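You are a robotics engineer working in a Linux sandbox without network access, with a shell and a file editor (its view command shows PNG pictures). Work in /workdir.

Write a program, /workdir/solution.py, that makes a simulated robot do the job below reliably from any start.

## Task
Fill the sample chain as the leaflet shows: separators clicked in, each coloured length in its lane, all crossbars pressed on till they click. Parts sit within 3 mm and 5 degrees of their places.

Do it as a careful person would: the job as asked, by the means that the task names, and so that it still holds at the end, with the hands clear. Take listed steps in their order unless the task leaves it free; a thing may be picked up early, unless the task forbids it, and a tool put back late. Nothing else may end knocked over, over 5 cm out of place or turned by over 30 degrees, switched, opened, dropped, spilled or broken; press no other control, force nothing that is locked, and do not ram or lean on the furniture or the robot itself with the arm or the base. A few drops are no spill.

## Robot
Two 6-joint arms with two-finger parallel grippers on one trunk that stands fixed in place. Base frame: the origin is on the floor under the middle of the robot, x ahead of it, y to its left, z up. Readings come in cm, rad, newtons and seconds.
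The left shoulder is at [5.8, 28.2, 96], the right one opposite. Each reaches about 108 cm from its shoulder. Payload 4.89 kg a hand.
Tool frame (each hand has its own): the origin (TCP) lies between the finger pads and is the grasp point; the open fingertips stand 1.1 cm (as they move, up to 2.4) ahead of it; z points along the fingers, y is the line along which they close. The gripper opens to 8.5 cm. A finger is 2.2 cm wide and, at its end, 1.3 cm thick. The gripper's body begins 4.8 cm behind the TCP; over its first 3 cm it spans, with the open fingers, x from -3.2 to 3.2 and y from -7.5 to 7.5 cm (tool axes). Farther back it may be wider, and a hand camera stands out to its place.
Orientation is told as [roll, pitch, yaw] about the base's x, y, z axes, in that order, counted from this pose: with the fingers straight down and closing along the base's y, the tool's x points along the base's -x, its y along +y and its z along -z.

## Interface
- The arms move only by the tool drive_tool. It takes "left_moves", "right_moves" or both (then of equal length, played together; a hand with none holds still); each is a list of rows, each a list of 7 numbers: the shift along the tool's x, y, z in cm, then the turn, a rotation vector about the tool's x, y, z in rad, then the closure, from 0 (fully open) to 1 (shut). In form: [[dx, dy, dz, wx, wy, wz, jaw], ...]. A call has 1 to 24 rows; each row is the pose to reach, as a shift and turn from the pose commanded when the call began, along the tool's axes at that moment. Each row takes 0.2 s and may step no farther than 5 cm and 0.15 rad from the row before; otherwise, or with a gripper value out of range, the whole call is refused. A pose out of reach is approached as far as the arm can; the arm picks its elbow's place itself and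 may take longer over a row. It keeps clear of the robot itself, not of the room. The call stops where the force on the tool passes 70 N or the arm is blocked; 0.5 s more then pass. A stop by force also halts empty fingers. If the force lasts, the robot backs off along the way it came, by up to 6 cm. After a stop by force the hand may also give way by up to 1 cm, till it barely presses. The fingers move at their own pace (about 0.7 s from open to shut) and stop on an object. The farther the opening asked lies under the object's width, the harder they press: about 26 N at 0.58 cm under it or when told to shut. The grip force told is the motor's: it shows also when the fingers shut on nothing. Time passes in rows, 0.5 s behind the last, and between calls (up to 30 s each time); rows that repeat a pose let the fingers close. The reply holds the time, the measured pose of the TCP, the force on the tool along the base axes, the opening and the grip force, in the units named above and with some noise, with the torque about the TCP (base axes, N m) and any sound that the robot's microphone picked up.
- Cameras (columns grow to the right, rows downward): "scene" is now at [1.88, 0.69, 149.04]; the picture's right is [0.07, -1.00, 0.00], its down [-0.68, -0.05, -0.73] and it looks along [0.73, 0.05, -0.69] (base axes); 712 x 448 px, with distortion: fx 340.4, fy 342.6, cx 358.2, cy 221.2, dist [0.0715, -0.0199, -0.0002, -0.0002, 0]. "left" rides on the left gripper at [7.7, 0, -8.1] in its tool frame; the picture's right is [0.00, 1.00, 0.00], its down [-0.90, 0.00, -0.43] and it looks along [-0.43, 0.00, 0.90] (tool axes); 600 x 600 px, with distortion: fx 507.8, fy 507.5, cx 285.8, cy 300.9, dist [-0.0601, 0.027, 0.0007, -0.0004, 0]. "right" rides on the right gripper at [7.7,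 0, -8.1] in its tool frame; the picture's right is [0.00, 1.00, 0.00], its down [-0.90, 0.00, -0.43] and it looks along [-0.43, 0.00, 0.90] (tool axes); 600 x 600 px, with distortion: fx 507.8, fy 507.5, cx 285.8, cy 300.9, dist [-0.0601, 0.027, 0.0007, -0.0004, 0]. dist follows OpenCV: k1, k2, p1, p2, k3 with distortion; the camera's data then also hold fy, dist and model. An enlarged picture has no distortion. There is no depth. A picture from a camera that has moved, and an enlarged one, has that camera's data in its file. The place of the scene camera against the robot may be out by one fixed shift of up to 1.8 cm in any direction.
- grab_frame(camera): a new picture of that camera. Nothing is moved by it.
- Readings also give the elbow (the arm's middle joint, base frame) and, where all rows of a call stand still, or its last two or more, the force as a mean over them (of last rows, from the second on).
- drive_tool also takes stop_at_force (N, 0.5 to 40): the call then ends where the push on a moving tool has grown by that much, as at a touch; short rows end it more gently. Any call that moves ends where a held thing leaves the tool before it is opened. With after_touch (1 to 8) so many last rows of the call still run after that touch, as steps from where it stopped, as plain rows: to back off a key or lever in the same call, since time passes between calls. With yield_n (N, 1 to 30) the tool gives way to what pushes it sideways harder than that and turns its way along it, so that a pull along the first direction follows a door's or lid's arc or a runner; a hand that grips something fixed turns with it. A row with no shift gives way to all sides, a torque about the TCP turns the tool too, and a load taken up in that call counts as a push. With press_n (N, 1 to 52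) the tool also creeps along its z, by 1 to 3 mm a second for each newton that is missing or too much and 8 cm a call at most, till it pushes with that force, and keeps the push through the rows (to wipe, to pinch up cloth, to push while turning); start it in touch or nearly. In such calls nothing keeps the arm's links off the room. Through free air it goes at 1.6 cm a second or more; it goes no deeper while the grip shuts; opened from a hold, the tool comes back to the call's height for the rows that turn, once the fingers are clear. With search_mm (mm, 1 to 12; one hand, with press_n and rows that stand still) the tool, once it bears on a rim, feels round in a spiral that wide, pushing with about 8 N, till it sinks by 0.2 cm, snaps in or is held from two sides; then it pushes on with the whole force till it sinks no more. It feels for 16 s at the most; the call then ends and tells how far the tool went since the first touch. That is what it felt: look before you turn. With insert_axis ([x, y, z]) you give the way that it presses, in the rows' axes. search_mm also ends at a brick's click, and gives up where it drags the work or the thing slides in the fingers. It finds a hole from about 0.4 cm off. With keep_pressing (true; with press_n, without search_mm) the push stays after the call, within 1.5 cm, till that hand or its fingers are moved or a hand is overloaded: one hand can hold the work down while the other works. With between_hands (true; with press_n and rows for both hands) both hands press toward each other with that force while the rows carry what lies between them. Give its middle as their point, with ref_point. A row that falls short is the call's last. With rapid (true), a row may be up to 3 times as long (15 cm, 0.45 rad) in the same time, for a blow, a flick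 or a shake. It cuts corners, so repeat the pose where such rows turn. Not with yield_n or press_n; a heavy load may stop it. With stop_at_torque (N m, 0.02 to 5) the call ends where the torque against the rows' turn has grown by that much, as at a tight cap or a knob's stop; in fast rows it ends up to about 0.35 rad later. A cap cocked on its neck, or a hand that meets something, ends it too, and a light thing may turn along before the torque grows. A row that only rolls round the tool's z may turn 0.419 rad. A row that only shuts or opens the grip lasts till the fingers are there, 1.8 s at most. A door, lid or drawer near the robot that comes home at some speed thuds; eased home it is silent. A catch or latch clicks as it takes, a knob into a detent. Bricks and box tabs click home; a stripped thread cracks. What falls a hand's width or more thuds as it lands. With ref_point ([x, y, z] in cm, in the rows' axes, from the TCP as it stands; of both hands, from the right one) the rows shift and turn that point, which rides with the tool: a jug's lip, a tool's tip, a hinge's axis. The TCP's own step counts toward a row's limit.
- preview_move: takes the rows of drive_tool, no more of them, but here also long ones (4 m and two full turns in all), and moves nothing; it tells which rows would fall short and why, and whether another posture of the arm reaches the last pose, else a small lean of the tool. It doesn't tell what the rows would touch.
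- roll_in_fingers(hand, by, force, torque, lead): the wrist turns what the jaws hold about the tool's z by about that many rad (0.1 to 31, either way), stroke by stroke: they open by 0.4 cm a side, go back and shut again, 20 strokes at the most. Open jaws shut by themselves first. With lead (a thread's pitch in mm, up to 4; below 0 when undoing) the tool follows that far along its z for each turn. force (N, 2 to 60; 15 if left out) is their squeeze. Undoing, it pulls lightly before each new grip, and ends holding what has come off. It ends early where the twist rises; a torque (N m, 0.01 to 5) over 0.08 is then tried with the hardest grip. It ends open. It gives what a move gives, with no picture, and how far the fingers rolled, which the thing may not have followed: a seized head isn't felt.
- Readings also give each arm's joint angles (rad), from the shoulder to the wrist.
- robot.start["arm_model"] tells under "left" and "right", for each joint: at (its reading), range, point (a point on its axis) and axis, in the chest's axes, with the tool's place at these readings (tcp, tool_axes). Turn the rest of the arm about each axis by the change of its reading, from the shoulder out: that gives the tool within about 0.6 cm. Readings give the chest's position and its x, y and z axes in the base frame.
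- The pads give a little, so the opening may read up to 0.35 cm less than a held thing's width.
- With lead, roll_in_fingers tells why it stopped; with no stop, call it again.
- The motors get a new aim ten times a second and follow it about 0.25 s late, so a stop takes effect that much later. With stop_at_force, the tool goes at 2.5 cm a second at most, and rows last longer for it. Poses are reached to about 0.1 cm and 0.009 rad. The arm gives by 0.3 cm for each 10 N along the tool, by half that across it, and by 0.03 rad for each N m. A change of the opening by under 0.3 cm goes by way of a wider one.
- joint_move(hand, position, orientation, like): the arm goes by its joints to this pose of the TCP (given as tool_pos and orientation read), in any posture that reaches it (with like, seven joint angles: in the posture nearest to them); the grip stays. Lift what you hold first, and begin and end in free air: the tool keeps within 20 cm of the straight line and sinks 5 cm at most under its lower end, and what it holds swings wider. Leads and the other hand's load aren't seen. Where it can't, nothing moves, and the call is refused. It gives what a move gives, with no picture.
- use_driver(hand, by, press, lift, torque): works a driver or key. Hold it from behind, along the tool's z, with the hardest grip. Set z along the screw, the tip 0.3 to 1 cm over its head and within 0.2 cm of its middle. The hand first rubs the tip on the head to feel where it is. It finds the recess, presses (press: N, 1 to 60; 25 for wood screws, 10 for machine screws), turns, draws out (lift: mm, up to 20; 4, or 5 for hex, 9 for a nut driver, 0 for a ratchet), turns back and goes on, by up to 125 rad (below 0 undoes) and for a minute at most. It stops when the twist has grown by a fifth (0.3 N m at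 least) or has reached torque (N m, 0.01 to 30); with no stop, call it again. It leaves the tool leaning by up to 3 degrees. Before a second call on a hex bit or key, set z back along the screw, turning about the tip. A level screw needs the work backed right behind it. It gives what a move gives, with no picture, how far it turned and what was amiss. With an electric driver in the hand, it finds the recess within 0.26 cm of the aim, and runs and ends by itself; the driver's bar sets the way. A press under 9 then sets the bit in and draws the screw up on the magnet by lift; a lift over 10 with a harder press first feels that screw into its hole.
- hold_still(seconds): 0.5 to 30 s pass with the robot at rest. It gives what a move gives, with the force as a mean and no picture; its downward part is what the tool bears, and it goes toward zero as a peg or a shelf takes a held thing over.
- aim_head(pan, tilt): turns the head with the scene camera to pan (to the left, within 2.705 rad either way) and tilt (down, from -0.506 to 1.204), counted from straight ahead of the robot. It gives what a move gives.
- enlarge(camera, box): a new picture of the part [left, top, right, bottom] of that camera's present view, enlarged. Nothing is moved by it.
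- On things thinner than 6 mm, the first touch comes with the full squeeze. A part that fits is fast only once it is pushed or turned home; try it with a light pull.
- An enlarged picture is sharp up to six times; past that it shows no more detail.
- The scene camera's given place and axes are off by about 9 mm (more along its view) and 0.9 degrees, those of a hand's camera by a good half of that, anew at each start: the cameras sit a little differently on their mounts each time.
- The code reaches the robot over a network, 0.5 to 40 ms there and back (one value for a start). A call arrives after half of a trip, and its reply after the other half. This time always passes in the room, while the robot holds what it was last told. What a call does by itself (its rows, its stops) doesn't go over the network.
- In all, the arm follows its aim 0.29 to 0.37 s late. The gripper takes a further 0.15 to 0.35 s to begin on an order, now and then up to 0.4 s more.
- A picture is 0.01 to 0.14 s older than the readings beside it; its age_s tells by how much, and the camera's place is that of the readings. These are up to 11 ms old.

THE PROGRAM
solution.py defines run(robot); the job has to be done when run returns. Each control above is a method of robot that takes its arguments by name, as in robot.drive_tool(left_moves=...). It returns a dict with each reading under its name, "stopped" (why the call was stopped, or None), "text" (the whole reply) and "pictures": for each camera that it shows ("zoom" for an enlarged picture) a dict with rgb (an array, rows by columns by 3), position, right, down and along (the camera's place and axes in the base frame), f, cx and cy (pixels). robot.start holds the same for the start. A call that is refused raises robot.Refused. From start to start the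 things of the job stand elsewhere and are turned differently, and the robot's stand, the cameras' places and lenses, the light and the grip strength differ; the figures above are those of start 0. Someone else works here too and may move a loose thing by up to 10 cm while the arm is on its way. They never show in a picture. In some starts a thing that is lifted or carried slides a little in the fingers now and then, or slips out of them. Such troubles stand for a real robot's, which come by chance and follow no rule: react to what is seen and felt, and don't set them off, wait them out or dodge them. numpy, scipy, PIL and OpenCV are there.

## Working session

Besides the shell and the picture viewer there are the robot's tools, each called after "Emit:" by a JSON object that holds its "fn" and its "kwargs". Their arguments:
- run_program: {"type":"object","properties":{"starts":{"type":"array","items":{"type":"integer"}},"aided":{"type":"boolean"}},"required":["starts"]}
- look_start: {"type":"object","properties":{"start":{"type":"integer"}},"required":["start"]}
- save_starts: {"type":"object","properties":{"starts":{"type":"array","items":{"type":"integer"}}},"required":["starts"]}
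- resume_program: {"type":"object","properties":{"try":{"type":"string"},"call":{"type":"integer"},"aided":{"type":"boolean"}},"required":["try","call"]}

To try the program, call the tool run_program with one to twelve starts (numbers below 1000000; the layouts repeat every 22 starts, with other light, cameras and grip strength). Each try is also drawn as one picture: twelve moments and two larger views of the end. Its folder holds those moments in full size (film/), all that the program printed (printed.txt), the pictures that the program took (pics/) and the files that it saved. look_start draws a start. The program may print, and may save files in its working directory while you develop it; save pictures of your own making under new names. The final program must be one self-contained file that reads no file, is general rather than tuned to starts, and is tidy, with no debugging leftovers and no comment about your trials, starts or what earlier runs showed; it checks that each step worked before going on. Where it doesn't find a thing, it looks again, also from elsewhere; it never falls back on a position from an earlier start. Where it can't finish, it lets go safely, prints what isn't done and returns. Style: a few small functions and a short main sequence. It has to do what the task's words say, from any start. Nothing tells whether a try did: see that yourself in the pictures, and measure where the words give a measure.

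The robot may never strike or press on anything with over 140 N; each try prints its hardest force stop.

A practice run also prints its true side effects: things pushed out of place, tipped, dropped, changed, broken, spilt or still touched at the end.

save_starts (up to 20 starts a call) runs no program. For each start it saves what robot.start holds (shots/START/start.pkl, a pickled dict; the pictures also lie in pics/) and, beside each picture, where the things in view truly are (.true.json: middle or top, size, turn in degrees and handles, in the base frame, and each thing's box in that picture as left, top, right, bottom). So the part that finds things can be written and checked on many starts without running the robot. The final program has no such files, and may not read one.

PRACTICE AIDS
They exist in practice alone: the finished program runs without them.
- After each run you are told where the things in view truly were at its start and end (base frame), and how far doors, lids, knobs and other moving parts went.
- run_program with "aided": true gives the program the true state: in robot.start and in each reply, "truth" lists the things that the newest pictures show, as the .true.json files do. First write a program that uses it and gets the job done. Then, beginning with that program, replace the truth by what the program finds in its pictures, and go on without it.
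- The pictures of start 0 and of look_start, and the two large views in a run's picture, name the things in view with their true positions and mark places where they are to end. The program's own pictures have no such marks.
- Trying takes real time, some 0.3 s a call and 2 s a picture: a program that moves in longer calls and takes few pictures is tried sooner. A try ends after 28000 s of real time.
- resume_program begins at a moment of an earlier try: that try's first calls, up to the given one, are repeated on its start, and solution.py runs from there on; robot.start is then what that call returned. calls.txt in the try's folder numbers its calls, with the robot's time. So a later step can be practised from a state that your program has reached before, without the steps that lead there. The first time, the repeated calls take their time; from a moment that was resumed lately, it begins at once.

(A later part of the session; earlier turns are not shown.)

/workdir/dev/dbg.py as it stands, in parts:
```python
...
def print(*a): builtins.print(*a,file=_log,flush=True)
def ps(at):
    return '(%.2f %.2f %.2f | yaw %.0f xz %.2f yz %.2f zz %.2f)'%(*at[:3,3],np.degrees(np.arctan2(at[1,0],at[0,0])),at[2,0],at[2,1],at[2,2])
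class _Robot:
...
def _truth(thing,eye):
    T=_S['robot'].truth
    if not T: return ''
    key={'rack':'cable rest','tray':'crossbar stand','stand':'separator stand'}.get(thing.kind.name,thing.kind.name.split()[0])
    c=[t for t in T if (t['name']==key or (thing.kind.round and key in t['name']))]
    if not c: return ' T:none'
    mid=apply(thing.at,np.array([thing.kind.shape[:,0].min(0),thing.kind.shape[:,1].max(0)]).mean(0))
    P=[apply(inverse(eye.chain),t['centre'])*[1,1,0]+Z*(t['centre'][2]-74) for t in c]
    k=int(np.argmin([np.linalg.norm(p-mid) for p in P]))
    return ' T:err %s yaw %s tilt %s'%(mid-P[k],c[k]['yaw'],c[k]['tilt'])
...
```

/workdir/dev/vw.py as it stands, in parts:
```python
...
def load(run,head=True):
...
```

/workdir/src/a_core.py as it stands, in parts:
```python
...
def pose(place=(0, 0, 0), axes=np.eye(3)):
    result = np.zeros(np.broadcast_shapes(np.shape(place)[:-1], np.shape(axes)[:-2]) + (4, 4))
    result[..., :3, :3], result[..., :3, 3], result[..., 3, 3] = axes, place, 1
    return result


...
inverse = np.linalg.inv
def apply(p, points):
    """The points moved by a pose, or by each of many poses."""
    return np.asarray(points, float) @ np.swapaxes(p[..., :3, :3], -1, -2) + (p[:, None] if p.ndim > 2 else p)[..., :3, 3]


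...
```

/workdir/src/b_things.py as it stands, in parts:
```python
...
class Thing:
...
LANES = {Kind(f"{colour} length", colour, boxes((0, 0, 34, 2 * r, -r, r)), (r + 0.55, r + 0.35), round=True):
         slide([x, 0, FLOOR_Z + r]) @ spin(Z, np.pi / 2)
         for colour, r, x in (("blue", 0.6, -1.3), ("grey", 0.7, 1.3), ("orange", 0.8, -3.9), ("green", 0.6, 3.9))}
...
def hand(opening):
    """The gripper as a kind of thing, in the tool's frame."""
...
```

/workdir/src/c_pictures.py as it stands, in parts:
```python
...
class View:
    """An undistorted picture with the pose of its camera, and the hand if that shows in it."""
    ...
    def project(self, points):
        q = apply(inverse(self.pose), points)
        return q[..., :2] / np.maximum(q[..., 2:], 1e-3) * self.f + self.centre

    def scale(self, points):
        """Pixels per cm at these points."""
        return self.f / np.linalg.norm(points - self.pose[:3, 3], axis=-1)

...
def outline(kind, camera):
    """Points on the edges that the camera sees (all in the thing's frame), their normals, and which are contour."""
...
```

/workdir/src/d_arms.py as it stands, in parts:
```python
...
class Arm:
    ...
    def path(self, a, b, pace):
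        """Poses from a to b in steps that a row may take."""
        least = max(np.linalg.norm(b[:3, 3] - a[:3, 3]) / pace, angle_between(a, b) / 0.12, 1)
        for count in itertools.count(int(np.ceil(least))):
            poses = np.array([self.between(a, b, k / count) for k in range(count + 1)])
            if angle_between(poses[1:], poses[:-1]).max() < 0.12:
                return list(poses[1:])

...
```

```bash
cd /workdir; ls runs | tail -8; ls runs/016_start1 | head -20; cut -c1-210 runs/016_start1/log.txt | head -120
```

```text
011_start8
012_start16
013_start16
014_start16
015_start16
016_start0
016_start1
016_start2
calls.txt
end.pkl
film
film.png
log.txt
pics
printed.txt
rec.pkl
solution.py
#18 calibrated left (73.49 -5.07 74.04 | yaw -0 xz 0.00 yz 0.00 zz 1.00) [ 0.03 -0.32  0.77  0.01  0.    0.01] [1.   0.99 0.96] 2.9s
#32 calibrated right (73.51 -4.96 73.87 | yaw 0 xz 0.00 yz 0.00 zz 1.00) [-0.37 -0.29  0.15  0.   -0.   -0.01] [1.   0.98 0.95] 3.2s
#37 find blue length x1
 #45 measure r blue length sup 0.99 (24.04 1.91 2.04 | yaw 76 xz -0.00 yz 0.00 zz 1.00) moved 0.41 2.4s T:err [0.05 0.09 0.04] yaw -104.0 tilt 0
#45 find grey length x1
 #53 measure r grey length sup 0.86 (20.54 2.75 2.20 | yaw 76 xz 0.00 yz 0.00 zz 1.00) moved 0.64 2.7s T:err [0.05 0.02 0.1 ] yaw -104.0 tilt 0
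#53 find orange length x1
 #61 measure r orange length sup 0.97 (17.06 3.67 2.32 | yaw 76 xz -0.01 yz 0.00 zz 1.00) moved 0.59 2.2s T:err [0.07 0.03 0.12] yaw -104.0 tilt 0
#61 find green length x1
 #68 measure r green length sup 0.96 (13.55 4.49 2.07 | yaw 76 xz -0.00 yz 0.00 zz 1.00) moved 0.47 2.8s T:err [0.06 0.05 0.07] yaw -104.0 tilt 0
#68 find stand x1
 #77 measure l stand sup 0.82 (13.19 30.95 0.60 | yaw 27 xz 0.00 yz 0.00 zz 1.00) moved 0.20 0.4s T:err [ 0.02 -0.03 -0.  ] yaw -63.0 tilt 0
  #77 check_sockets fit separator sup 0.72 step [-0.01  0.01  0.    0.   -0.   -0.  ] T:err [-0.07 -0.03 -0.  ] yaw -63.0 tilt 0
  #77 check_sockets fit separator sup 0.73 step [-0.01  0.    0.   -0.   -0.   -0.  ] T:err [-0.06 -0.02 -0.  ] yaw -63.0 tilt 0
  #77 check_sockets fit separator sup 0.72 step [ 0.    0.02  0.    0.   -0.   -0.  ] T:err [-0.04 -0.02 -0.  ] yaw -63.0 tilt 0
  #77 check_sockets fit separator sup 0.79 step [ 0.  0.  0. -0. -0. -0.] T:err [-0.03 -0.02 -0.  ] yaw -63.0 tilt 0
  #77 check_sockets fit separator sup 0.77 step [ 0.    0.01  0.    0.   -0.   -0.  ] T:err [-0.01 -0.02 -0.  ] yaw -63.0 tilt 0
  #77 check_sockets fit separator sup 0.75 step [-0.01  0.01 -0.   -0.    0.   -0.  ] T:err [-0.01 -0.11 -0.  ] yaw -63.0 tilt 0
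#77 find tray x1
 #86 measure r tray sup 0.54 (12.58 -32.47 0.40 | yaw 172 xz 0.00 yz -0.00 zz 1.00) moved 0.08 0.9s T:err [ 0.04 -0.01  0.  ] yaw -98.0 tilt 0
 #96 measure l tray sup 0.46 (16.87 4.75 0.40 | yaw 76 xz 0.00 yz 0.00 zz 1.00) moved 0.45 0.6s T:none
 #106 measure r tray sup 0.24 (19.51 -27.17 0.40 | yaw 82 xz -0.00 yz 0.00 zz 1.00) moved 1.53 0.5s T:err [6.97 5.29 0.  ] yaw -98.0 tilt 0
#106 find rack x1
 #114 measure r rack sup 0.32 (13.59 -30.40 0.40 | yaw 172 xz 0.00 yz 0.00 zz 1.00) moved 1.71 0.9s T:none
 #121 measure r rack sup 0.64 (18.88 3.57 0.40 | yaw 76 xz 0.00 yz 0.00 zz 1.00) moved 0.38 0.5s T:err [0.08 0.44 0.15] yaw -104.0 tilt 0
#121 find crossbar x5
 #129 measure r crossbar sup 0.79 (21.75 -36.96 2.48 | yaw 72 xz -0.00 yz 0.07 zz 1.00) moved 1.73 2.8s T:err [-0.02  0.13  0.13] yaw 162.0 tilt 0
 #136 measure r crossbar sup 0.85 (11.21 -32.05 2.42 | yaw 76 xz -0.00 yz 0.04 zz 1.00) moved 1.48 2.4s T:err [0.05 0.12 0.07] yaw 166.0 tilt 0
 #143 measure r crossbar sup 0.90 (21.49 -19.99 1.30 | yaw 29 xz -0.00 yz -0.09 zz 1.00) moved 0.71 3.5s T:err [0.06 0.03 0.05] yaw -61.0 tilt 0
 #150 measure r crossbar sup 0.83 (-9.31 -28.82 1.34 | yaw 89 xz 0.00 yz 0.10 zz 1.00) moved 0.49 3.3s T:err [-0.02  0.    0.1 ] yaw -1.0 tilt 0
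 #157 measure r crossbar sup 0.88 (5.22 -27.35 2.38 | yaw 54 xz -0.20 yz 0.05 zz 0.98) moved 1.41 3.0s T:err [-0.02  0.11  0.04] yaw -34.0 tilt 13
#169 find tray x1
 #178 measure r tray sup 0.71 (12.58 -32.46 0.40 | yaw 172 xz 0.00 yz 0.00 zz 1.00) moved 0.09 0.6s T:err [ 0.04 -0.    0.  ] yaw -98.0 tilt 0
#178 t399 real 653 cpu 58 ADVANCE separator [ 2.6 -5.6  4.3] seated 0
 #188 measure l separator sup 0.79 (15.97 35.44 3.90 | yaw 26 xz -0.00 yz 0.00 zz 1.00) moved 0.03 0.1s T:err [-0.   -0.14 -0.  ] yaw -63.0 tilt 0
 #188 PICK left separator cost 0.04 open 3.4 toolz [-0.  0. -1.] held [-0.   0.   0.8] -> (2.60 -5.60 4.30 | yaw 0 xz 0.00 yz 0.00 zz 1.00)
  #190 pick fit separator sup 0.69 step [ 0.08  0.03  0.   -0.   -0.   -0.  ] T:err [ 0.06 -0.08 -0.  ] yaw -63.0 tilt 0
   #202 t453 l {'press_n': 14, 'search_mm': 4} at [ 2.74 -5.53  5.17] load [ 2.66 -5.54  4.28] F [0.8 0.6 0.4] w 2.01 snap stopped in row 4 (left hand): it sank and bears again, or is held from two sides; the c
#204 t456 real 739 cpu 67 ADVANCE separator [ 0.  -5.6  4.3] seated 1
 #211 measure l separator sup 0.79 (11.97 33.43 3.90 | yaw 26 xz 0.00 yz 0.00 zz 1.00) moved 0.03 0.1s T:err [-0.   -0.05 -0.  ] yaw -64.0 tilt 0
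 #211 PICK left separator cost 0.01 open 3.4 toolz [-0.  0. -1.] held [-0.   0.   0.8] -> (0.00 -5.60 4.30 | yaw 0 xz 0.00 yz 0.00 zz 1.00)
  #213 pick fit separator sup 0.69 step [ 0.05  0.02  0.   -0.   -0.    0.  ] T:err [ 0.03 -0.01 -0.  ] yaw -64.0 tilt 0
   #226 t502 l {'press_n': 14, 'search_mm': 4} at [ 0.02 -5.54  5.01] load [ 0.02 -5.54  4.3 ] F [-0.3  0.5 -0.1] w 1.99 snap stopped in row 4 (left hand): it sank and bears again, or is held from two sides; th
#228 t505 real 811 cpu 73 ADVANCE separator [-2.6 -5.6  4.3] seated 2
 #235 measure l separator sup 0.76 (7.92 31.45 3.90 | yaw 26 xz -0.00 yz 0.00 zz 1.00) moved 0.01 0.1s T:err [-0.05 -0.02 -0.  ] yaw -64.0 tilt 0
 #235 PICK left separator cost 0.02 open 3.4 toolz [-0.  0. -1.] held [-0.   0.   0.8] -> (-2.60 -5.60 4.30 | yaw 0 xz 0.00 yz 0.00 zz 1.00)
  #237 pick fit separator sup 0.67 step [ 0.05 -0.03  0.   -0.   -0.    0.  ] T:err [ 0.01 -0.03 -0.  ] yaw -64.0 tilt 0
   #250 t550 l {'press_n': 14, 'search_mm': 4} at [-2.73 -5.57  5.18] load [-2.59 -5.56  4.32] F [ 0.   0.4 -0.4] w 1.99 snap stopped in row 4 (left hand): it sank and bears again, or is held from two sides; th
#252 t553 real 883 cpu 79 ADVANCE separator [2.6 5.6 4.3] seated 3
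 #259 measure l separator sup 0.77 (14.45 28.45 3.90 | yaw 26 xz 0.00 yz 0.00 zz 1.00) moved 0.01 0.1s T:err [-0.03 -0.04 -0.  ] yaw -64.0 tilt 0
 #259 PICK left separator cost 0.01 open 3.4 toolz [ 0.  0. -1.] held [-0.   0.   0.8] -> (2.60 5.60 4.30 | yaw 0 xz 0.00 yz 0.00 zz 1.00)
  #261 pick fit separator sup 0.71 step [ 0.04 -0.02  0.    0.   -0.    0.  ] T:err [ 0.02 -0.03 -0.  ] yaw -64.0 tilt 0
   #274 t594 l {'press_n': 14, 'search_mm': 4} at [2.5  5.66 5.  ] load [2.61 5.66 4.28] F [-1.1  0.4  1.3] w 2.02 snap stopped in row 4 (left hand): it sank and bears again, or is held from two sides; the comm
#276 t597 real 946 cpu 82 ADVANCE separator [0.  5.6 4.3] seated 4
 #283 measure l separator sup 0.78 (10.44 26.38 3.90 | yaw 26 xz -0.00 yz 0.00 zz 1.00) moved 0.06 0.1s T:err [-0.04 -0.1  -0.  ] yaw -64.0 tilt 0
 #283 PICK left separator cost 0.01 open 3.4 toolz [-0.  0. -1.] held [-0.   0.   0.8] -> (0.00 5.60 4.30 | yaw 0 xz 0.00 yz 0.00 zz 1.00)
  #285 pick fit separator sup 0.66 step [ 0.06 -0.02  0.   -0.   -0.    0.  ] T:err [ 0.02 -0.09 -0.  ] yaw -64.0 tilt 0
   #298 t640 l {'press_n': 14, 'search_mm': 4} at [0.06 5.63 5.13] load [0.   5.63 4.31] F [-0.5 -0.1  0.5] w 1.99 snap stopped in row 4 (left hand): it sank and bears again, or is held from two sides; the comm
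#300 t643 real 1013 cpu 86 ADVANCE separator [-2.6  5.6  4.3] seated 5
 #307 measure l separator sup 0.69 (18.49 30.41 3.90 | yaw 26 xz 0.00 yz 0.00 zz 1.00) moved 0.06 0.1s T:err [ 0.02 -0.08 -0.  ] yaw -64.0 tilt 0
 #307 PICK left separator cost 0.03 open 3.4 toolz [ 0.  0. -1.] held [-0.   0.   0.8] -> (-2.60 5.60 4.30 | yaw 0 xz 0.00 yz 0.00 zz 1.00)
  #309 pick fit separator sup 0.68 step [ 0.05 -0.    0.   -0.    0.    0.  ] T:err [ 0.06 -0.06 -0.  ] yaw -64.0 tilt 0
Trying again: the separator slipped out.
 #317 let_go
#326 find blue length x1
 #334 measure r blue length sup 1.00 (24.04 1.92 2.00 | yaw 76 xz -0.00 yz 0.00 zz 1.00) moved 0.41 2.8s T:err [0.05 0.1  0.  ] yaw -104.0 tilt 0
#334 find grey length x1
 #342 measure r grey length sup 0.86 (20.56 2.75 2.17 | yaw 76 xz 0.00 yz 0.00 zz 1.00) moved 0.62 2.6s T:err [0.06 0.03 0.07] yaw -104.0 tilt 0
#342 find orange length x1
 #350 measure r orange length sup 0.97 (17.04 3.65 2.23 | yaw 76 xz -0.00 yz 0.00 zz 1.00) moved 0.57 2.2s T:err [0.05 0.02 0.03] yaw -104.0 tilt 0
#350 find green length x1
 #357 measure r green length sup 0.97 (13.55 4.50 2.03 | yaw 76 xz 0.00 yz 0.00 zz 1.00) moved 0.46 2.2s T:err [0.06 0.06 0.03] yaw -104.0 tilt 0
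#357 find stand x1
 #366 measure l stand sup 0.81 (13.23 30.87 0.60 | yaw 26 xz -0.00 yz -0.00 zz 1.00) moved 0.27 0.4s T:err [-0.04 -0.01 -0.  ] yaw -64.0 tilt 0
  #366 check_sockets fit separator sup 0.52 step [ 0.03 -0.03  0.   -0.   -0.    0.  ] T:err [-7.6  -2.83  1.  ] yaw 60.0 tilt 100
  #366 check_sockets fit separator sup 0.48 step [ 0.03 -0.1  -0.   -0.   -0.    0.  ] T:err [-10.05   2.13   1.  ] yaw 60.0 tilt 100
  #366 check_sockets fit separator sup 0.53 step [ 0.02  0.08  0.   -0.   -0.    0.  ] T:err [-3.62 -0.75  1.  ] yaw 60.0 tilt 100
  #366 check_sockets fit separator sup 0.45 step [ 0.02 -0.04 -0.   -0.   -0.    0.  ] T:err [-6.05  4.16  1.  ] yaw 60.0 tilt 100
  #366 check_sockets fit separator sup 0.43 step [-0.    0.07  0.   -0.   -0.    0.  ] T:err [0.4  1.22 1.  ] yaw 60.0 tilt 100
  #366 check_sockets fit separator sup 0.51 step [-0.    0.06  0.   -0.   -0.    0.  ] T:err [-2.07  6.23  1.  ] yaw 60.0 tilt 100
#366 find tray x1
 #375 measure r tray sup 0.54 (12.57 -32.46 0.40 | yaw 172 xz 0.00 yz -0.00 zz 1.00) moved 0.08 0.6s T:err [ 0.04 -0.    0.  ] yaw -98.0 tilt 0
 #385 measure l tray sup 0.44 (16.87 4.72 0.40 | yaw 76 xz 0.00 yz 0.00 zz 1.00) moved 0.47 0.4s T:none
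 #395 measure r tray sup 0.25 (19.53 -27.15 0.40 | yaw 82 xz -0.00 yz 0.00 zz 1.00) moved 1.51 0.5s T:err [6.99 5.31 0.  ] yaw -98.0 tilt 0
#395 find rack x1
 #403 measure r rack sup 0.32 (13.60 -30.39 0.40 | yaw 172 xz 0.00 yz 0.00 zz 1.00) moved 1.72 0.7s T:none
 #410 measure r rack sup 0.68 (18.85 3.53 0.40 | yaw 76 xz 0.00 yz 0.00 zz 1.00) moved 0.36 0.5s T:err [0.06 0.4  0.15] yaw -104.0 tilt 0
#410 find crossbar x5
 #418 measure r crossbar sup 0.78 (21.74 -36.96 2.49 | yaw 72 xz -0.00 yz 0.05 zz 1.00) moved 1.74 2.5s T:err [-0.02  0.12  0.14] yaw 162.0 tilt 0
 #425 measure r crossbar sup 0.76 (11.18 -32.06 2.45 | yaw 76 xz -0.00 yz 0.01 zz 1.00) moved 1.51 1.8s T:err [0.03 0.1  0.1 ] yaw 166.0 tilt 0
 #432 measure r crossbar sup 0.91 (21.47 -20.01 1.32 | yaw 29 xz -0.00 yz -0.01 zz 1.00) moved 0.70 2.5s T:err [0.02 0.06 0.07] yaw -61.0 tilt 0
 #439 measure r crossbar sup 0.82 (5.10 -27.25 2.35 | yaw 54 xz -0.21 yz -0.29 zz 0.93) moved 1.49 2.7s T:err [0.04 0.09 0.04] yaw -34.0 tilt 13
 #447 measure r crossbar sup 0.83 (-9.32 -28.80 1.33 | yaw 89 xz 0.00 yz 0.08 zz 1.00) moved 0.49 2.6s T:err [-0.01  0.02  0.09] yaw -1.0 tilt 0
#460 find tray x1
 #469 measure r tray sup 0.71 (12.57 -32.45 0.40 | yaw 172 xz 0.00 yz -0.00 zz 1.00) moved 0.08 0.5s T:err [0.03 0.01 0.  ] yaw -98.0 tilt 0
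#469 t1023 real 1554 cpu 133 ADVANCE separator [-2.6  5.6  4.3] seated 5
 #479 measure l separator sup 0.47 (16.03 35.40 3.90 | yaw 28 xz -0.00 yz -0.00 zz 1.00) moved 0.04 0.1s T:err [-2.05  6.22  1.  ] yaw 60.0 tilt 100
Trying again: the separator is not where it was.
 #479 let_go
#487 find blue length x1
 #495 measure r blue length sup 1.00 (24.04 1.92 2.01 | yaw 76 xz 0.00 yz 0.00 zz 1.00) moved 0.40 2.5s T:err [0.05 0.09 0.01] yaw -104.0 tilt 0
#495 find grey length x1
 #503 measure r grey length sup 0.87 (20.55 2.76 2.17 | yaw 76 xz 0.00 yz 0.00 zz 1.00) moved 0.62 2.4s T:err [0.06 0.03 0.07] yaw -104.0 tilt 0
#503 find orange length x1
 #511 measure r orange length sup 0.97 (17.04 3.63 2.26 | yaw 76 xz -0.00 yz 0.00 zz 1.00) moved 0.60 2.7s T:err [ 0.04 -0.01  0.06] yaw -104.0 tilt 0
#511 find green length x1
 #518 measure r green length sup 0.96 (13.55 4.51 2.02 | yaw 76 xz 0.00 yz 0.00 zz 1.00) moved 0.45 2.8s T:err [0.06 0.07 0.02] yaw -104.0 tilt 0
#518 find stand x1
 #527 measure l stand sup 0.81 (13.23 30.85 0.60 | yaw 26 xz -0.00 yz -0.00 zz 1.00) moved 0.27 0.4s T:err [-0.05 -0.03  0.  ] yaw -64.0 tilt 0
  #527 check_sockets fit separator sup 0.49 step [ 0.04 -0.04  0.   -0.   -0.    0.  ] T:err [-7.59 -2.85  1.  ] yaw 60.0 tilt 100
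  #527 check_sockets fit separator sup 0.52 step [ 0.03  0.03  0.   -0.   -0.    0.  ] T:err [-10.11   2.23   1.  ] yaw 60.0 tilt 100
  #527 check_sockets fit separator sup 0.52 step [0.02 0.06 0.   0.   0.   0.  ] T:err [-3.61 -0.79  1.  ] yaw 60.0 tilt 100
  #527 check_sockets fit separator sup 0.49 step [ 0.02  0.01  0.   -0.   -0.    0.  ] T:err [-6.08  4.19  1.  ] yaw 60.0 tilt 100
  #527 check_sockets fit separator sup 0.45 step [ 0.    0.06 -0.   -0.   -0.    0.  ] T:err [0.4  1.21 1.  ] yaw 60.0 tilt 100
  #527 check_sockets fit separator sup 0.53 step [-0.01  0.05 -0.   -0.    0.    0.  ] T:err [-2.08  6.21  1.  ] yaw 60.0 tilt 100
#527 find tray x1
 #536 measure r tray sup 0.53 (12.57 -32.46 0.40 | yaw 172 xz 0.00 yz -0.00 zz 1.00) moved 0.08 0.5s T:err [0.04 0.   0.  ] yaw -98.0 tilt 0
 #546 measure l tray sup 0.46 (16.86 4.73 0.40 | yaw 76 xz 0.00 yz 0.00 zz 1.00) moved 0.45 0.5s T:none
 #556 measure r tray sup 0.25 (19.51 -27.14 0.40 | yaw 82 xz -0.00 yz 0.00 zz 1.00) moved 1.53 0.6s T:err [6.97 5.32 0.  ] yaw -98.0 tilt 0
#556 find rack x1
```

```bash
cd /workdir; grep -n "#11[2-9][0-9]\|#12[0-9][0-9]\|#13[0-9][0-9]\|Trying\|END" runs/016_start0/log.txt | cut -c1-200 | grep -v "check_sockets" | tail -42; cat runs/016_start1/printed.txt | tail -20 | cut -c1-400
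```

```text
243: #1122 measure r crossbar sup 0.85 (2.93 -22.12 1.33 | yaw -0 xz 0.01 yz -0.17 zz 0.99) moved 0.14 2.5s T:err [ 0.02 -0.05  0.09] yaw -90.0 tilt 0
244: #1122 PICK right crossbar cost 0.63 open 3.4 toolz [ 0.2  -0.17 -0.96] held [0.09 0.   1.84] -> (0.00 -5.60 5.00 | yaw 0 xz 0.00 yz 0.00 zz 1.00)
245:  #1124 pick fit crossbar sup 0.86 step [-0.03 -0.05 -0.01  0.   -0.    0.  ] T:err [-0.01 -0.1   0.09] yaw -90.0 tilt 0
246:  #1134 gauge fit crossbar sup 0.47 step [ 0.11 -0.    0.02  0.   -0.   -0.  ] T:err [-0.08  0.05  0.06] yaw 90.0 tilt 10
247:   #1140 t2607 r {'press_n': 20, 'search_mm': 4} at [ 0.28 -5.61  6.7 ] load [-0.07 -5.59  4.93] F [-1.   0.2  0.2] w 1.99 snap stopped in row 4 (right hand): it sank and bears again, or is held f
248:#1142 t2609 real 3621 cpu 350 ADVANCE crossbar [0.  5.6 5. ] seated 11
249: #1149 measure r crossbar sup 0.83 (2.21 -32.00 2.43 | yaw 123 xz 0.00 yz -0.01 zz 1.00) moved 0.04 2.5s T:err [-0.01 -0.02  0.08] yaw 33.0 tilt 0
250: #1149 PICK right crossbar cost 0.43 open 3.4 toolz [ 0.11 -0.16 -0.98] held [1.52 0.   1.4 ] -> (0.00 5.60 5.00 | yaw 180 xz 0.00 yz 0.00 zz 1.00)
251:  #1151 pick fit crossbar sup 0.96 step [-0.04 -0.04 -0.   -0.   -0.   -0.  ] T:err [ 0.04 -0.03  0.08] yaw 33.0 tilt 0
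252:  #1160 gauge fit crossbar sup 0.79 step [-0.01 -0.05 -0.03  0.    0.01  0.  ] T:err [0.04 0.09 0.02] yaw 90.0 tilt 1
253:   #1165 t2652 r {'press_n': 20, 'search_mm': 4} at [1.2  5.59 6.72] load [0.   5.61 5.  ] F [0.5 0.6 1.9] w 2.0 snap stopped in row 4 (right hand): it sank and bears again, or is held from two si
254:#1167 t2654 real 3692 cpu 355 ADVANCE crossbar [0. 0. 5.] seated 12
255: #1174 measure r crossbar sup 0.79 (-6.00 -32.25 2.13 | yaw 109 xz -0.16 yz 0.08 zz 0.98) moved 0.06 2.7s T:err [-0.04  0.02  0.09] yaw 19.0 tilt 9
256: #1174 PICK right crossbar cost 0.26 open 3.4 toolz [-0.02 -0.18 -0.98] held [0.  0.  1.5] -> (0.00 0.00 5.00 | yaw 180 xz 0.00 yz 0.00 zz 1.00)
257:  #1176 pick fit crossbar sup 0.92 step [ 0.02 -0.03  0.   -0.    0.    0.  ] T:err [-0.01  0.05  0.09] yaw 19.0 tilt 9
258:  #1182 gauge fit crossbar sup 0.78 step [-0.02 -0.05 -0.04 -0.    0.02 -0.  ] T:err [-0.02  0.03  0.06] yaw 90.0 tilt 6
259:   #1187 t2698 r {'press_n': 20, 'search_mm': 4} at [-0.07  0.02  6.53] load [-0.03 -0.    5.01] F [-0.1  0.4  1.2] w 2.04 snap stopped in row 4 (right hand): it sank and bears again, or is held f
260:#1189 t2701 real 3761 cpu 361 ADVANCE crossbar [ 0.  11.2  5. ] seated 13
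261: #1196 measure r crossbar sup 0.84 (23.98 -32.01 1.37 | yaw 150 xz -0.01 yz 0.11 zz 0.99) moved 0.05 2.6s T:err [ 0.03 -0.02  0.13] yaw -120.0 tilt 0
262: #1196 PICK right crossbar cost 1.56 open 3.4 toolz [ 0.22 -0.02 -0.97] held [-1.42 -0.    2.  ] -> (0.00 11.20 5.00 | yaw 180 xz 0.00 yz 0.00 zz 1.00)
263:  #1199 pick fit crossbar sup 0.80 step [ 0.07 -0.01  0.   -0.    0.    0.  ] T:err [-0.02  0.02  0.13] yaw -120.0 tilt 0
264:  #1208 gauge fit crossbar sup 0.32 step [-0.01 -0.05 -0.   -0.   -0.02 -0.  ] T:err [-0.08  0.09  0.06] yaw -90.0 tilt 5
265:   #1214 t2752 r {'press_n': 20, 'search_mm': 4} at [-1.97 11.17  6.71] load [-0.08 11.19  4.99] F [-0.5 -1.   1.3] w 2.0 snap stopped in row 4 (right hand): it sank and bears again, or is held fr
266:#1216 t2755 real 3840 cpu 366 ADVANCE crossbar [  0.  -11.2   5. ] seated 14
267:Trying again: no crossbar could be found or reached.
268: #1216 let_go
269:#1226 find stand x1
270: #1233 measure l stand sup 0.81 (-0.65 28.20 0.60 | yaw 150 xz -0.00 yz 0.00 zz 1.00) moved 0.87 0.3s T:err [ 0.13 -0.14 -0.  ] yaw -120.0 tilt 0
277:#1233 find tray x1
278: #1241 measure r tray sup 0.72 (2.16 -34.74 0.40 | yaw 27 xz -0.00 yz -0.00 zz 1.00) moved 1.68 0.7s T:err [0.03 0.03 0.  ] yaw -63.0 tilt 0
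279:#1241 find rack x1
280: #1250 measure l rack sup 0.50 (18.41 -0.92 0.40 | yaw 99 xz -0.00 yz -0.00 zz 1.00) moved 0.43 1.0s T:err [ 0.1  -0.25  0.15] yaw -81.0 tilt 0
281: #1260 measure r rack sup 0.50 (14.57 -6.40 0.40 | yaw 9 xz 0.00 yz -0.00 zz 1.00) moved 3.57 0.6s T:err [-3.82 -5.65  0.15] yaw -81.0 tilt 0
282: #1269 measure l rack sup 0.45 (12.89 3.39 0.40 | yaw 9 xz 0.00 yz 0.00 zz 1.00) moved 3.57 0.7s T:none
283:#1269 find crossbar x1
284: #1276 measure l crossbar sup 0.61 (-6.85 -4.21 1.86 | yaw 90 xz 0.05 yz 0.00 zz -1.00) moved 0.64 2.1s T:err [-6.75  1.22 -1.89] yaw 90.0 tilt 0
285:#1291 find rack x1
286: #1298 measure l rack sup 0.50 (18.42 -0.90 0.40 | yaw 99 xz -0.00 yz -0.00 zz 1.00) moved 0.13 0.7s T:err [ 0.11 -0.23  0.15] yaw -81.0 tilt 0
287: #1305 measure l rack sup 0.41 (12.89 3.47 0.40 | yaw 9 xz 0.00 yz 0.00 zz 1.00) moved 3.92 0.6s T:none
288: #1314 measure r rack sup 0.11 (10.63 -7.09 0.40 | yaw -171 xz -0.00 yz 0.00 zz 1.00) moved 1.15 0.6s T:err [-7.76 -6.33  0.15] yaw -81.0 tilt 0
289:#1314 t2984 real 4132 cpu 384 ADVANCE crossbar [  0.  -11.2   5. ] seated 14
308:END #1314 real 4132 cpu 384
      ~~~~~~~~~~~~~~~~~~~~~~~~~~~~~~~~^^^
  File "solution.py", line 1211, in run
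    fill(bench, {SEPARATOR: slot})
    ~~~~^^^^^^^^^^^^^^^^^^^^^^^^^^
  File "solution.py", line 1195, in fill
    advance(bench, seats)
    ~~~~~~~^^^^^^^^^^^^^^
  File "solution.py", line 1252, in w
    pre=before(*a,**k) if before else None
        ~~~~~~^^^^^^^^
  File "solution.py", line 1286, in _adv
    if _S['fails']>_S.get('maxfail',3): raise RuntimeError('too many failures (dev)')
                                        ^^^^^^^^^^^^^^^^^^^^^^^^^^^^^^^^^^^^^^^^^^^^^
RuntimeError: too many failures (dev)

seated 5 calls 952 retries ['the separator slipped out.', 'the separator is not where it was.', 'the separator is not where it was.', 'the separator is not where it was.']
```

```bash
cd /workdir; for d in runs/011_start* runs/016_start*; do echo $d $(stat -c '%y' $d/solution.py | cut -c12-19) $(ls -tr $d/pics | head -1) $(stat -c '%y' $d/pics/$(ls -tr $d/pics | head -1) | cut -c12-19) $(stat -c '%y' $d/calls.txt | cut -c12-19) calls $(wc -l < $d/calls.txt) pics $(ls $d/pics/*.png | wc -l); done; head -12 runs/016_start2/calls.txt | cut -c1-200; nproc; free -g
```

```text
runs/011_start0 10:37:24 253_zoom.png 00:00:00 00:00:00 calls 219 pics 84
runs/011_start12 10:36:27 259_zoom.png 00:00:00 00:00:00 calls 226 pics 87
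runs/011_start13 10:37:25 257_zoom.png 00:00:00 00:00:00 calls 225 pics 89
runs/011_start14 10:35:36 261_zoom.png 00:00:00 00:00:00 calls 229 pics 90
runs/011_start15 10:37:24 268_zoom.png 00:00:00 00:00:00 calls 235 pics 90
runs/011_start18 10:36:27 266_zoom.png 00:00:00 00:00:00 calls 233 pics 90
runs/011_start19 10:35:36 266_zoom.png 00:00:00 00:00:00 calls 232 pics 90
runs/011_start2 10:35:36 125_zoom.png 00:00:00 00:00:00 calls 104 pics 54
runs/011_start3 10:35:36 261_zoom.png 00:00:00 00:00:00 calls 228 pics 87
runs/011_start4 10:37:23 257_zoom.png 00:00:00 00:00:00 calls 225 pics 87
runs/011_start7 10:36:26 269_zoom.png 00:00:00 00:00:00 calls 235 pics 89
runs/011_start8 10:36:27 267_zoom.png 00:00:00 00:00:00 calls 234 pics 90
runs/016_start0 12:28:55 992_zoom.png 00:00:00 00:00:00 calls 1314 pics 403
runs/016_start1 12:28:53 999_zoom.png 00:00:00 00:00:00 calls 952 pics 331
runs/016_start2 12:28:57 997_zoom.png 00:00:00 00:00:00 calls 1053 pics 281
1 3.0 s drive_tool
2 6.7 s drive_tool
3 7.8 s aim_head
4 7.8 s enlarge
5 8.0 s enlarge
6 14.0 s drive_tool
7 14.0 s enlarge
8 17.3 s drive_tool
9 17.3 s enlarge
10 21.1 s drive_tool
11 21.2 s enlarge
12 25.4 s drive_tool
2
               total        used        free      shared  buff/cache   available
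Mem:               3           0           3           0           0           3
Swap:              0           0           0
```

```bash
cd /workdir; for d in runs/*; do echo $d $(stat -c '%y' $d/solution.py | cut -c12-19) $(stat -c '%z' $d/calls.txt | cut -c12-19) $(stat -c '%z' $d/film.png | cut -c12-19) $(wc -l < $d/calls.txt) $(tail -1 $d/calls.txt | cut -c1-30); done; df -h /workdir | tail -1; du -sh runs
```

```text
runs/002_start1
runs/003_start0 09:45:05 09:45:23 09:45:23 8 8 1.2 s drive_tool
runs/004_start2 09:47:22 09:48:08 09:48:08 29 29 27.8 s enlarge
runs/005_start16 09:53:27 09:55:16 09:55:16 54 54 82.1 s drive_tool
runs/006_start16 10:01:35 10:03:03 10:03:03 42 42 70.9 s drive_tool
runs/006_start2 10:01:36 10:03:05 10:03:05 43 43 74.4 s drive_tool
runs/006_start6 10:01:34 10:03:03 10:03:03 43 43 72.2 s drive_tool
runs/007_start16 10:04:55 10:07:32 10:07:32 116 116 153.1 s grab_frame
runs/008_start16 10:09:09 10:15:01 10:15:01 300 300 405.2 s enlarge
runs/009_start16 10:17:44 10:21:58 10:21:58 292 292 378.6 s grab_frame
runs/010_start16 10:23:09 10:25:58 10:25:58 118 118 160.9 s grab_frame
runs/011_start0 10:37:24 10:47:03 10:47:03 219 219 326.7 s enlarge
runs/011_start12 10:36:27 10:45:53 10:45:53 226 226 319.7 s enlarge
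runs/011_start13 10:37:25 10:46:50 10:46:50 225 225 314.8 s enlarge
runs/011_start14 10:35:36 10:45:33 10:45:33 229 229 334.8 s enlarge
runs/011_start15 10:37:24 10:47:25 10:47:25 235 235 346.0 s enlarge
runs/011_start18 10:36:27 10:46:23 10:46:23 233 233 330.5 s enlarge
runs/011_start19 10:35:36 10:46:43 10:46:43 232 232 364.8 s enlarge
runs/011_start2 10:35:36 10:41:07 10:41:07 104 104 175.5 s enlarge
runs/011_start3 10:35:36 10:45:26 10:45:26 228 228 323.0 s enlarge
runs/011_start4 10:37:23 10:46:42 10:46:42 225 225 316.1 s enlarge
runs/011_start7 10:36:26 10:46:19 10:46:19 235 235 336.9 s enlarge
runs/011_start8 10:36:27 10:46:22 10:46:22 234 234 332.2 s enlarge
runs/012_start16 10:52:05 10:56:17 10:56:17 126 126 201.1 s grab_frame
runs/013_start16 10:57:57 11:04:33 11:04:33 250 250 299.7 s grab_frame
runs/014_start16 11:05:30 11:09:42 11:09:42 117 117 200.9 s grab_frame
runs/015_start16 11:10:35 11:14:48 11:14:48 148 148 232.2 s grab_frame
runs/016_start0 12:28:55 13:39:36 13:39:36 1314 1314 2984.1 s enlarge
runs/016_start1 12:28:53 13:19:39 13:19:39 952 952 2112.7 s enlarge
runs/016_start2 12:28:57 13:25:28 13:25:28 1053 1053 2329.4 s drive_tool
/dev/vda        252G  3.1G   79G   4% /
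1.7G	runsstat: cannot statx 'runs/002_start1/solution.py': No such file or directory
stat: cannot statx 'runs/002_start1/calls.txt': No such file or directory
stat: cannot statx 'runs/002_start1/film.png': No such file or directory
bash: runs/002_start1/calls.txt: No such file or directory
tail: cannot open 'runs/002_start1/calls.txt' for reading: No such file or directory
```

View /workdir/runs/016_start2/film.png

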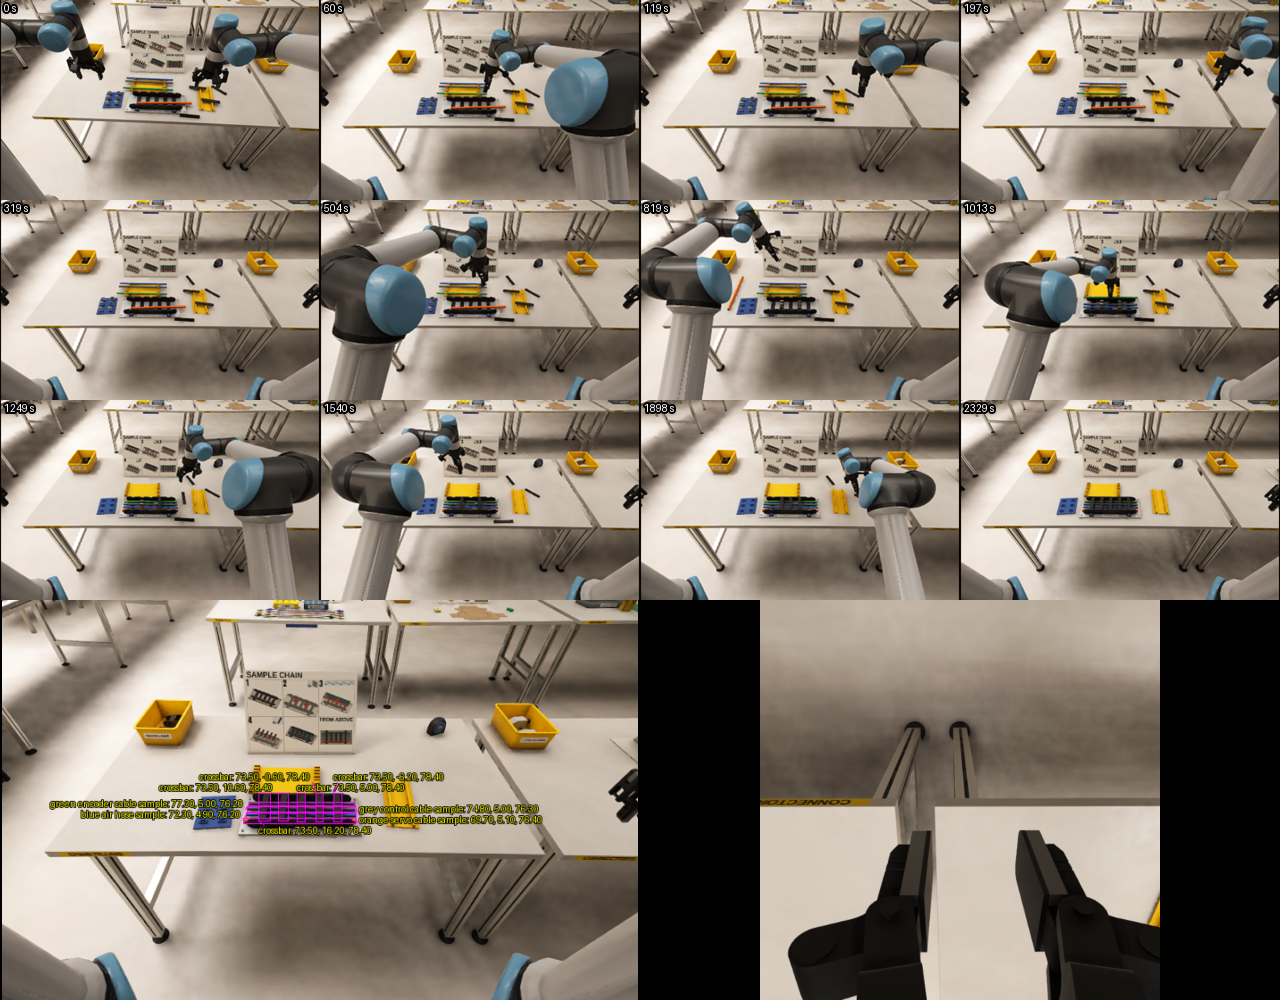

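```bash
cd /workdir; cat dev/vw.py; cat tmp/mm.py; python3 - <<'E'
import pickle
for s in (13,14,15,19):
    log,cal=pickle.load(open(f'runs/011_start{s}/views.pkl','rb'))
    print(s,[(i,t,c) for i,(t,p,c) in enumerate(log) if 'lost' in str(t)])
p=log[-1][1]; print(p.keys())
E
python3 - <<'E'
import pickle
r=pickle.load(open('/workdir/runs/016_start1/rec.pkl','rb'))
m=[x for x in r if x['what']=='check_sockets'][6]
print([v['n'] for v in m['views']]); print([t for t in m['truth'] if 'separ' in t['name']])
E
```

```text
import pickle,glob,sys,types,time
exec(compile(''.join(open(f).read() for f in sorted(glob.glob('/workdir/src/*.py')) if 'z_main' not in f),'src','exec'))
np.set_printoptions(precision=3, suppress=True, linewidth=170)
class E_(Eye):
    def __init__(s,n,c,m): s.name,s.chain,s.mount,s.tint=n,c,m,np.ones(3,np.float32)
class Lazy(dict):
    def __getitem__(s,k):
        v=dict.__getitem__(s,k)
        if callable(v): v=s[k]=v()
        return v
def mkview(d,eye,own=()):
    v=View(d,eye,own); v.rgb=d['rgb']; return v
def load(run,head=True):
    log,cal=pickle.load(open(f'/workdir/runs/{run}/views.pkl','rb'))
    eyes={n:E_(n,*v[:2]) for n,v in cal.items()}
    raw={tag:(d,cam) for tag,d,cam in log}
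    eyes['scene']=E_('scene',eyes['left'].chain,np.eye(4))
    for tag in ('o_cab','bar1_2','green_0'):
        d,cam=raw[tag]; eyes[cam].balance(View(d,eyes[cam]))
    if head:
        v=View(raw['o_chain'][0],eyes['scene']); eyes['scene'].chain=eyes['scene'].chain@chain_offset(v,5,[-.03,0,.03])[1]
        eyes['scene'].miss=calibrate_head(v,eyes['left'].chain)
    out=Lazy()
    for tag,(d,cam) in raw.items():
        out[tag]=(lambda d=d,cam=cam:mkview(d,eyes[cam])) if isinstance(d,dict) else (d,cam)
    return out,eyes
def sheet(ims,cols,size=None,out='/workdir/tmp/v.png'):
    ims=[np.uint8(np.clip(i*255,0,255)) if i.dtype!=np.uint8 else i for i in ims]
    if size: ims=[cv2.resize(i,None,fx=size/i.shape[1],fy=size/i.shape[1],interpolation=cv2.INTER_AREA if size<i.shape[1] else cv2.INTER_CUBIC) for i in ims]
    h=max(i.shape[0] for i in ims); w=max(i.shape[1] for i in ims); W=np.zeros((h*((len(ims)+cols-1)//cols),w*cols,3),np.uint8)
    for k,i in enumerate(ims): W[k//cols*h:k//cols*h+i.shape[0],k%cols*w:k%cols*w+i.shape[1]]=i if i.ndim==3 else i[...,None]
    cv2.imwrite(out,W[:,:,::-1])
def lab(im,t):
    im=im.copy(); cv2.putText(im,t,(3,18),0,.7,(255,0,0),2); return im
def ortho(v,frame,xs,ys,z,grid=1):
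    im=v.sample(v.rgb,apply(frame,plane(xs,ys,z))).copy()
    for i,x in enumerate(xs):
        if abs(x/grid-round(x/grid))<1e-6: im[i,:8 if round(x)%5 else 20]=(255,0,0); im[i,-8 if round(x)%5 else -20:]=(255,0,0)
    for j,y in enumerate(ys):
        if abs(y/grid-round(y/grid))<1e-6: im[:8 if round(y)%5 else 20,j]=(255,0,0); im[-8 if round(y)%5 else -20:,j]=(255,0,0)
    return im
def fr(t,eye,z0=True):
    c=apply(inverse(eye.chain),t['centre']); c[2]=0 if z0 else t['centre'][2]-74
    return slide(c)@spin(Z,np.radians(t['yaw']))
def draw(v,things,im=None):
    im=v.rgb.copy() if im is None else im
    for t in things:
        p,_,_=outline(t.kind,apply(inverse(t.at),v.pose[:3,3]))
        for u in v.project(apply(t.at,p)):
            if abs(u).max()<5000: cv2.circle(im,tuple(int(round(c*8)) for c in u),9,(255,0,255),-1,cv2.LINE_AA,3)
    return im
RUNS=[f'011_start{s}' for s in (0,2,3,4,7,8,12,13,14,15,18,19)]
import sys,glob
from PIL import Image, ImageDraw
def mont(files,out,cols=3,size=600):
    rows=(len(files)+cols-1)//cols
    W=Image.new('RGB',(cols*size,rows*size))
    for i,f in enumerate(files):
        im=Image.open(f).convert('RGB'); s=size/max(im.size); im=im.resize((int(im.size[0]*s),int(im.size[1]*s)),Image.LANCZOS)
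        ImageDraw.Draw(im).text((3,3),f.split('/')[-1],fill=(255,0,0))
        W.paste(im,((i%cols)*size,(i//cols)*size))
    W.save(out)
if __name__=='__main__':
    d=glob.glob('runs/%03d_*%s'%(int(sys.argv[1].split('.')[0]),'start'+sys.argv[1].split('.')[1] if '.' in sys.argv[1] else ''))[0]; cols=int(sys.argv[2]); size=int(sys.argv[3])
    fs=[]
    for a in sys.argv[4:]: fs+=sorted(glob.glob(f'{d}/pics/{int(a):03d}_*.png'))
    mont(fs,'tmp/v.png',cols,size)
13 [(23, 'lost', 'left')]
14 [(26, 'lost', 'left')]
15 []
19 []
dict_keys(['rgb', 'f', 'cx', 'cy', 'position', 'right', 'down', 'along'])
[360, 363, 366]
[{'name': 'separator', 'centre': [70.9, -10.6, 76.7], 'size': [2.2, 0.7, 3.2], 'yaw': -90.0, 'tilt': 0, 'foot_top_z': [75.1, 78.3]}, {'name': 'separator', 'centre': [73.5, 0.6, 76.7], 'size': [2.2, 0.7, 3.2], 'yaw': -90.0, 'tilt': 0, 'foot_top_z': [75.1, 78.3]}, {'name': 'separator', 'centre': [73.5, -10.6, 76.7], 'size': [2.2, 0.7, 3.2], 'yaw': -89.0, 'tilt': 0, 'foot_top_z': [75.1, 78.3]}, {'name': 'separator', 'centre': [76.1, 0.6, 76.7], 'size': [2.2, 0.7, 3.2], 'yaw': -90.0, 'tilt': 0, 'foot_top_z': [75.1, 78.3]}, {'name': 'separator', 'centre': [76.1, -10.6, 76.7], 'size': [2.2, 0.7, 3.2], 'yaw': -90.0, 'tilt': 0, 'foot_top_z': [75.1, 78.3]}, {'name': 'separator', 'centre': [91.6, 24.1, 75.3], 'size': [2.2, 0.7, 3.2], 'yaw': 60.0, 'tilt': 100, 'foot_top_z': [74.4, 76.2]}, {'name': 'separator stand', 'centre': [86.8, 25.8, 74.6], 'size': [11.0, 14.0, 1.2], 'yaw': -64.0, 'tilt': 0, 'foot_top_z': [74.0, 75.2]}]
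```

```bash
cd /workdir; python3 tmp/mm.py 16.1 3 560 360 363 366
```

```text
Traceback (most recent call last):
AttributeError: '_idat' object has no attribute 'fileno'

During handling of the above exception, another exception occurred:

Traceback (most recent call last):
  File "/workdir/tmp/mm.py", line 15, in <module>
    mont(fs,'tmp/v.png',cols,size)
    ~~~~^^^^^^^^^^^^^^^^^^^^^^^^^^
  File "/workdir/tmp/mm.py", line 10, in mont
    W.save(out)
    ~~~~~~^^^^^
ValueError: cannot write empty image
```

View /workdir/tmp/v.png

```bash
cd /workdir; ls runs/016_start1/pics | sed -n '100,135p' | tr '\n' ' '; grep -n "enlarge" runs/016_start1/calls.txt | sed -n '112,124p' | tr '\n' ';'; cat runs/016_start1/pics/$(ls runs/016_start1/pics | grep json | sed -n 20p)
```

```text
128_zoom.png 131_zoom.json 131_zoom.png 134_zoom.json 134_zoom.png 136_zoom.json 136_zoom.png 140_zoom.json 140_zoom.png 143_zoom.json 143_zoom.png 146_zoom.json 146_zoom.png 148_zoom.json 148_zoom.png 151_zoom.json 151_zoom.png 155_zoom.json 155_zoom.png 157_zoom.json 157_zoom.png 160_zoom.json 160_zoom.png 163_zoom.json 163_zoom.png 165_zoom.json 165_zoom.png 168_zoom.json 168_zoom.png 171_zoom.json 171_zoom.png 173_zoom.json 173_zoom.png 176_zoom.json 176_zoom.png 178_zoom.json 363:363 783.1 s enlarge;366:366 790.2 s enlarge;369:369 799.9 s enlarge;372:372 806.2 s enlarge;375:375 813.4 s enlarge;380:380 827.8 s enlarge;382:382 829.7 s enlarge;385:385 836.4 s enlarge;390:390 850.0 s enlarge;392:392 852.5 s enlarge;395:395 858.6 s enlarge;397:397 863.1 s enlarge;400:400 869.2 s enlarge;{"position": [1.88, 0.0, 149.0], "right": [0.0001, -1.0, 0.0], "down": [-0.6889, -0.0001, -0.7249], "along": [0.7249, 0.0, -0.6889], "f": 1190.6, "cx": 295.6, "cy": 228.7, "age_s": 0.043}
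```

```bash
cd /workdir; cat > dev/rec.py <<'E'
# offline access to the records of a dev run
import pickle,glob,json,time,sys,os
exec(compile(''.join(open(f).read() for f in sorted(glob.glob('/workdir/src/*.py')) if 'z_main' not in f),'src','exec'))
np.set_printoptions(precision=2, suppress=True, linewidth=190)
KINDS={k.name:k for k in globals().values() if isinstance(k,Kind)}|{k.name:k for k in LANES}
class E_(Eye):
    def __init__(s,n,c,m,t): s.name,s.chain,s.mount,s.tint=n,c,m,t
def ps(at): return '(%.2f %.2f %.2f | yaw %.0f xz %.2f yz %.2f zz %.2f)'%(*at[:3,3],np.degrees(np.arctan2(at[1,0],at[0,0])),at[2,0],at[2,1],at[2,2])
class Run:
    def __init__(s,name):
        s.name=name; s.dir=f'/workdir/runs/{name}'; s.rec=pickle.load(open(s.dir+'/rec.pkl','rb'))
        calls=[int(l.split()[0]) for l in open(s.dir+'/calls.txt') if 'enlarge' in l]
        files=sorted(glob.glob(s.dir+'/pics/*_zoom.png'),key=lambda f:int(os.path.basename(f).split('_')[0]))
        s.file=dict(zip(calls,files)); s.ok=len(calls)==len(files)
    def of(s,what,name=None): return [r for r in s.rec if r['what']==what and (name is None or name in (r['thing'][0] if 'thing' in r else r.get('kind','')))]
    def view(s,v):
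        f=s.file[v['n']]; d=json.load(open(f[:-3]+'json')); d['rgb']=cv2.imread(f)[:,:,::-1].copy()
        w=View(d,E_(v['name'],v['chain'],v['mount'],v['tint']),[Thing(hand(round(o-1.3,1)),at) for at,o in v['own']]); w.rgb=d['rgb']; w.n=v['n']; return w
    def views(s,r): return [s.view(v) for v in r['views']]
def things(l): return [Thing(KINDS[n],at) for n,at in l]
def runs(n): return [Run(os.path.basename(d)) for d in sorted(glob.glob('/workdir/runs/%03d_start*'%n),key=lambda d:int(d.split('start')[1])) if os.path.exists(d+'/rec.pkl')]
def tplace(t,eye): return apply(inverse(eye.chain),t['centre'])*[1,1,0]+Z*(t['centre'][2]-74)
def middle(thing): return apply(thing.at,np.array([thing.kind.shape[:,0].min(0),thing.kind.shape[:,1].max(0)]).mean(0))
def terr(thing,truth,eye):
    key={'rack':'cable rest','tray':'crossbar stand','stand':'separator stand'}.get(thing.kind.name,thing.kind.name.split()[0])
    c=[t for t in truth or [] if (t['name']==key or (thing.kind.round and key in t['name']))]
    if not c: return np.full(3,99.),None
    t=min(c,key=lambda t:np.linalg.norm(tplace(t,eye)-middle(thing))); return middle(thing)-tplace(t,eye),t
def sheet(ims,cols,size=None,out='/workdir/tmp/v.png'):
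    ims=[np.uint8(np.clip(i*255,0,255)) if i.dtype!=np.uint8 else i for i in ims]
    if size: ims=[cv2.resize(i,None,fx=size/i.shape[1],fy=size/i.shape[1],interpolation=cv2.INTER_AREA if size<i.shape[1] else cv2.INTER_CUBIC) for i in ims]
    h=max(i.shape[0] for i in ims); w=max(i.shape[1] for i in ims); W=np.zeros((h*((len(ims)+cols-1)//cols),w*cols,3),np.uint8)
    for k,i in enumerate(ims): W[k//cols*h:k//cols*h+i.shape[0],k%cols*w:k%cols*w+i.shape[1]]=i if i.ndim==3 else i[...,None]
    cv2.imwrite(out,W[:,:,::-1])
def lab(im,t,s=.5):
    im=im.copy(); cv2.putText(im,t,(3,int(26*s)),0,s,(255,0,0),1 if s<.6 else 2); return im
def draw(v,ts,im=None,col=(255,0,255)):
    im=v.rgb.copy() if im is None else im
    for t in ts:
        p,_,_=outline(t.kind,apply(inverse(t.at),v.pose[:3,3]))
        for u in v.project(apply(t.at,p)):
            if abs(u).max()<5000: cv2.circle(im,tuple(int(round(c*8)) for c in u),6,col,-1,cv2.LINE_AA,3)
    return im
def crop(v,p,cm,size=200,im=None):
    im=v.rgb if im is None else im; u=v.project(np.array([p]))[0]; h=cm*float(v.scale(p))/2; k=size/(2*h)
    return cv2.warpAffine(im,np.array([[k,0,-(u[0]-h)*k],[0,k,-(u[1]-h)*k]]),(size,size),flags=cv2.INTER_CUBIC)
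E
cat > tmp/a.py <<'E'
exec(open('/workdir/dev/rec.py').read())
R=Run('016_start1'); print(R.ok)
r=R.of('check_sockets')[6]; vs=R.views(r)
sheet([v.rgb for v in vs],3,520)
E
python3 tmp/a.py
```

```text
True
```

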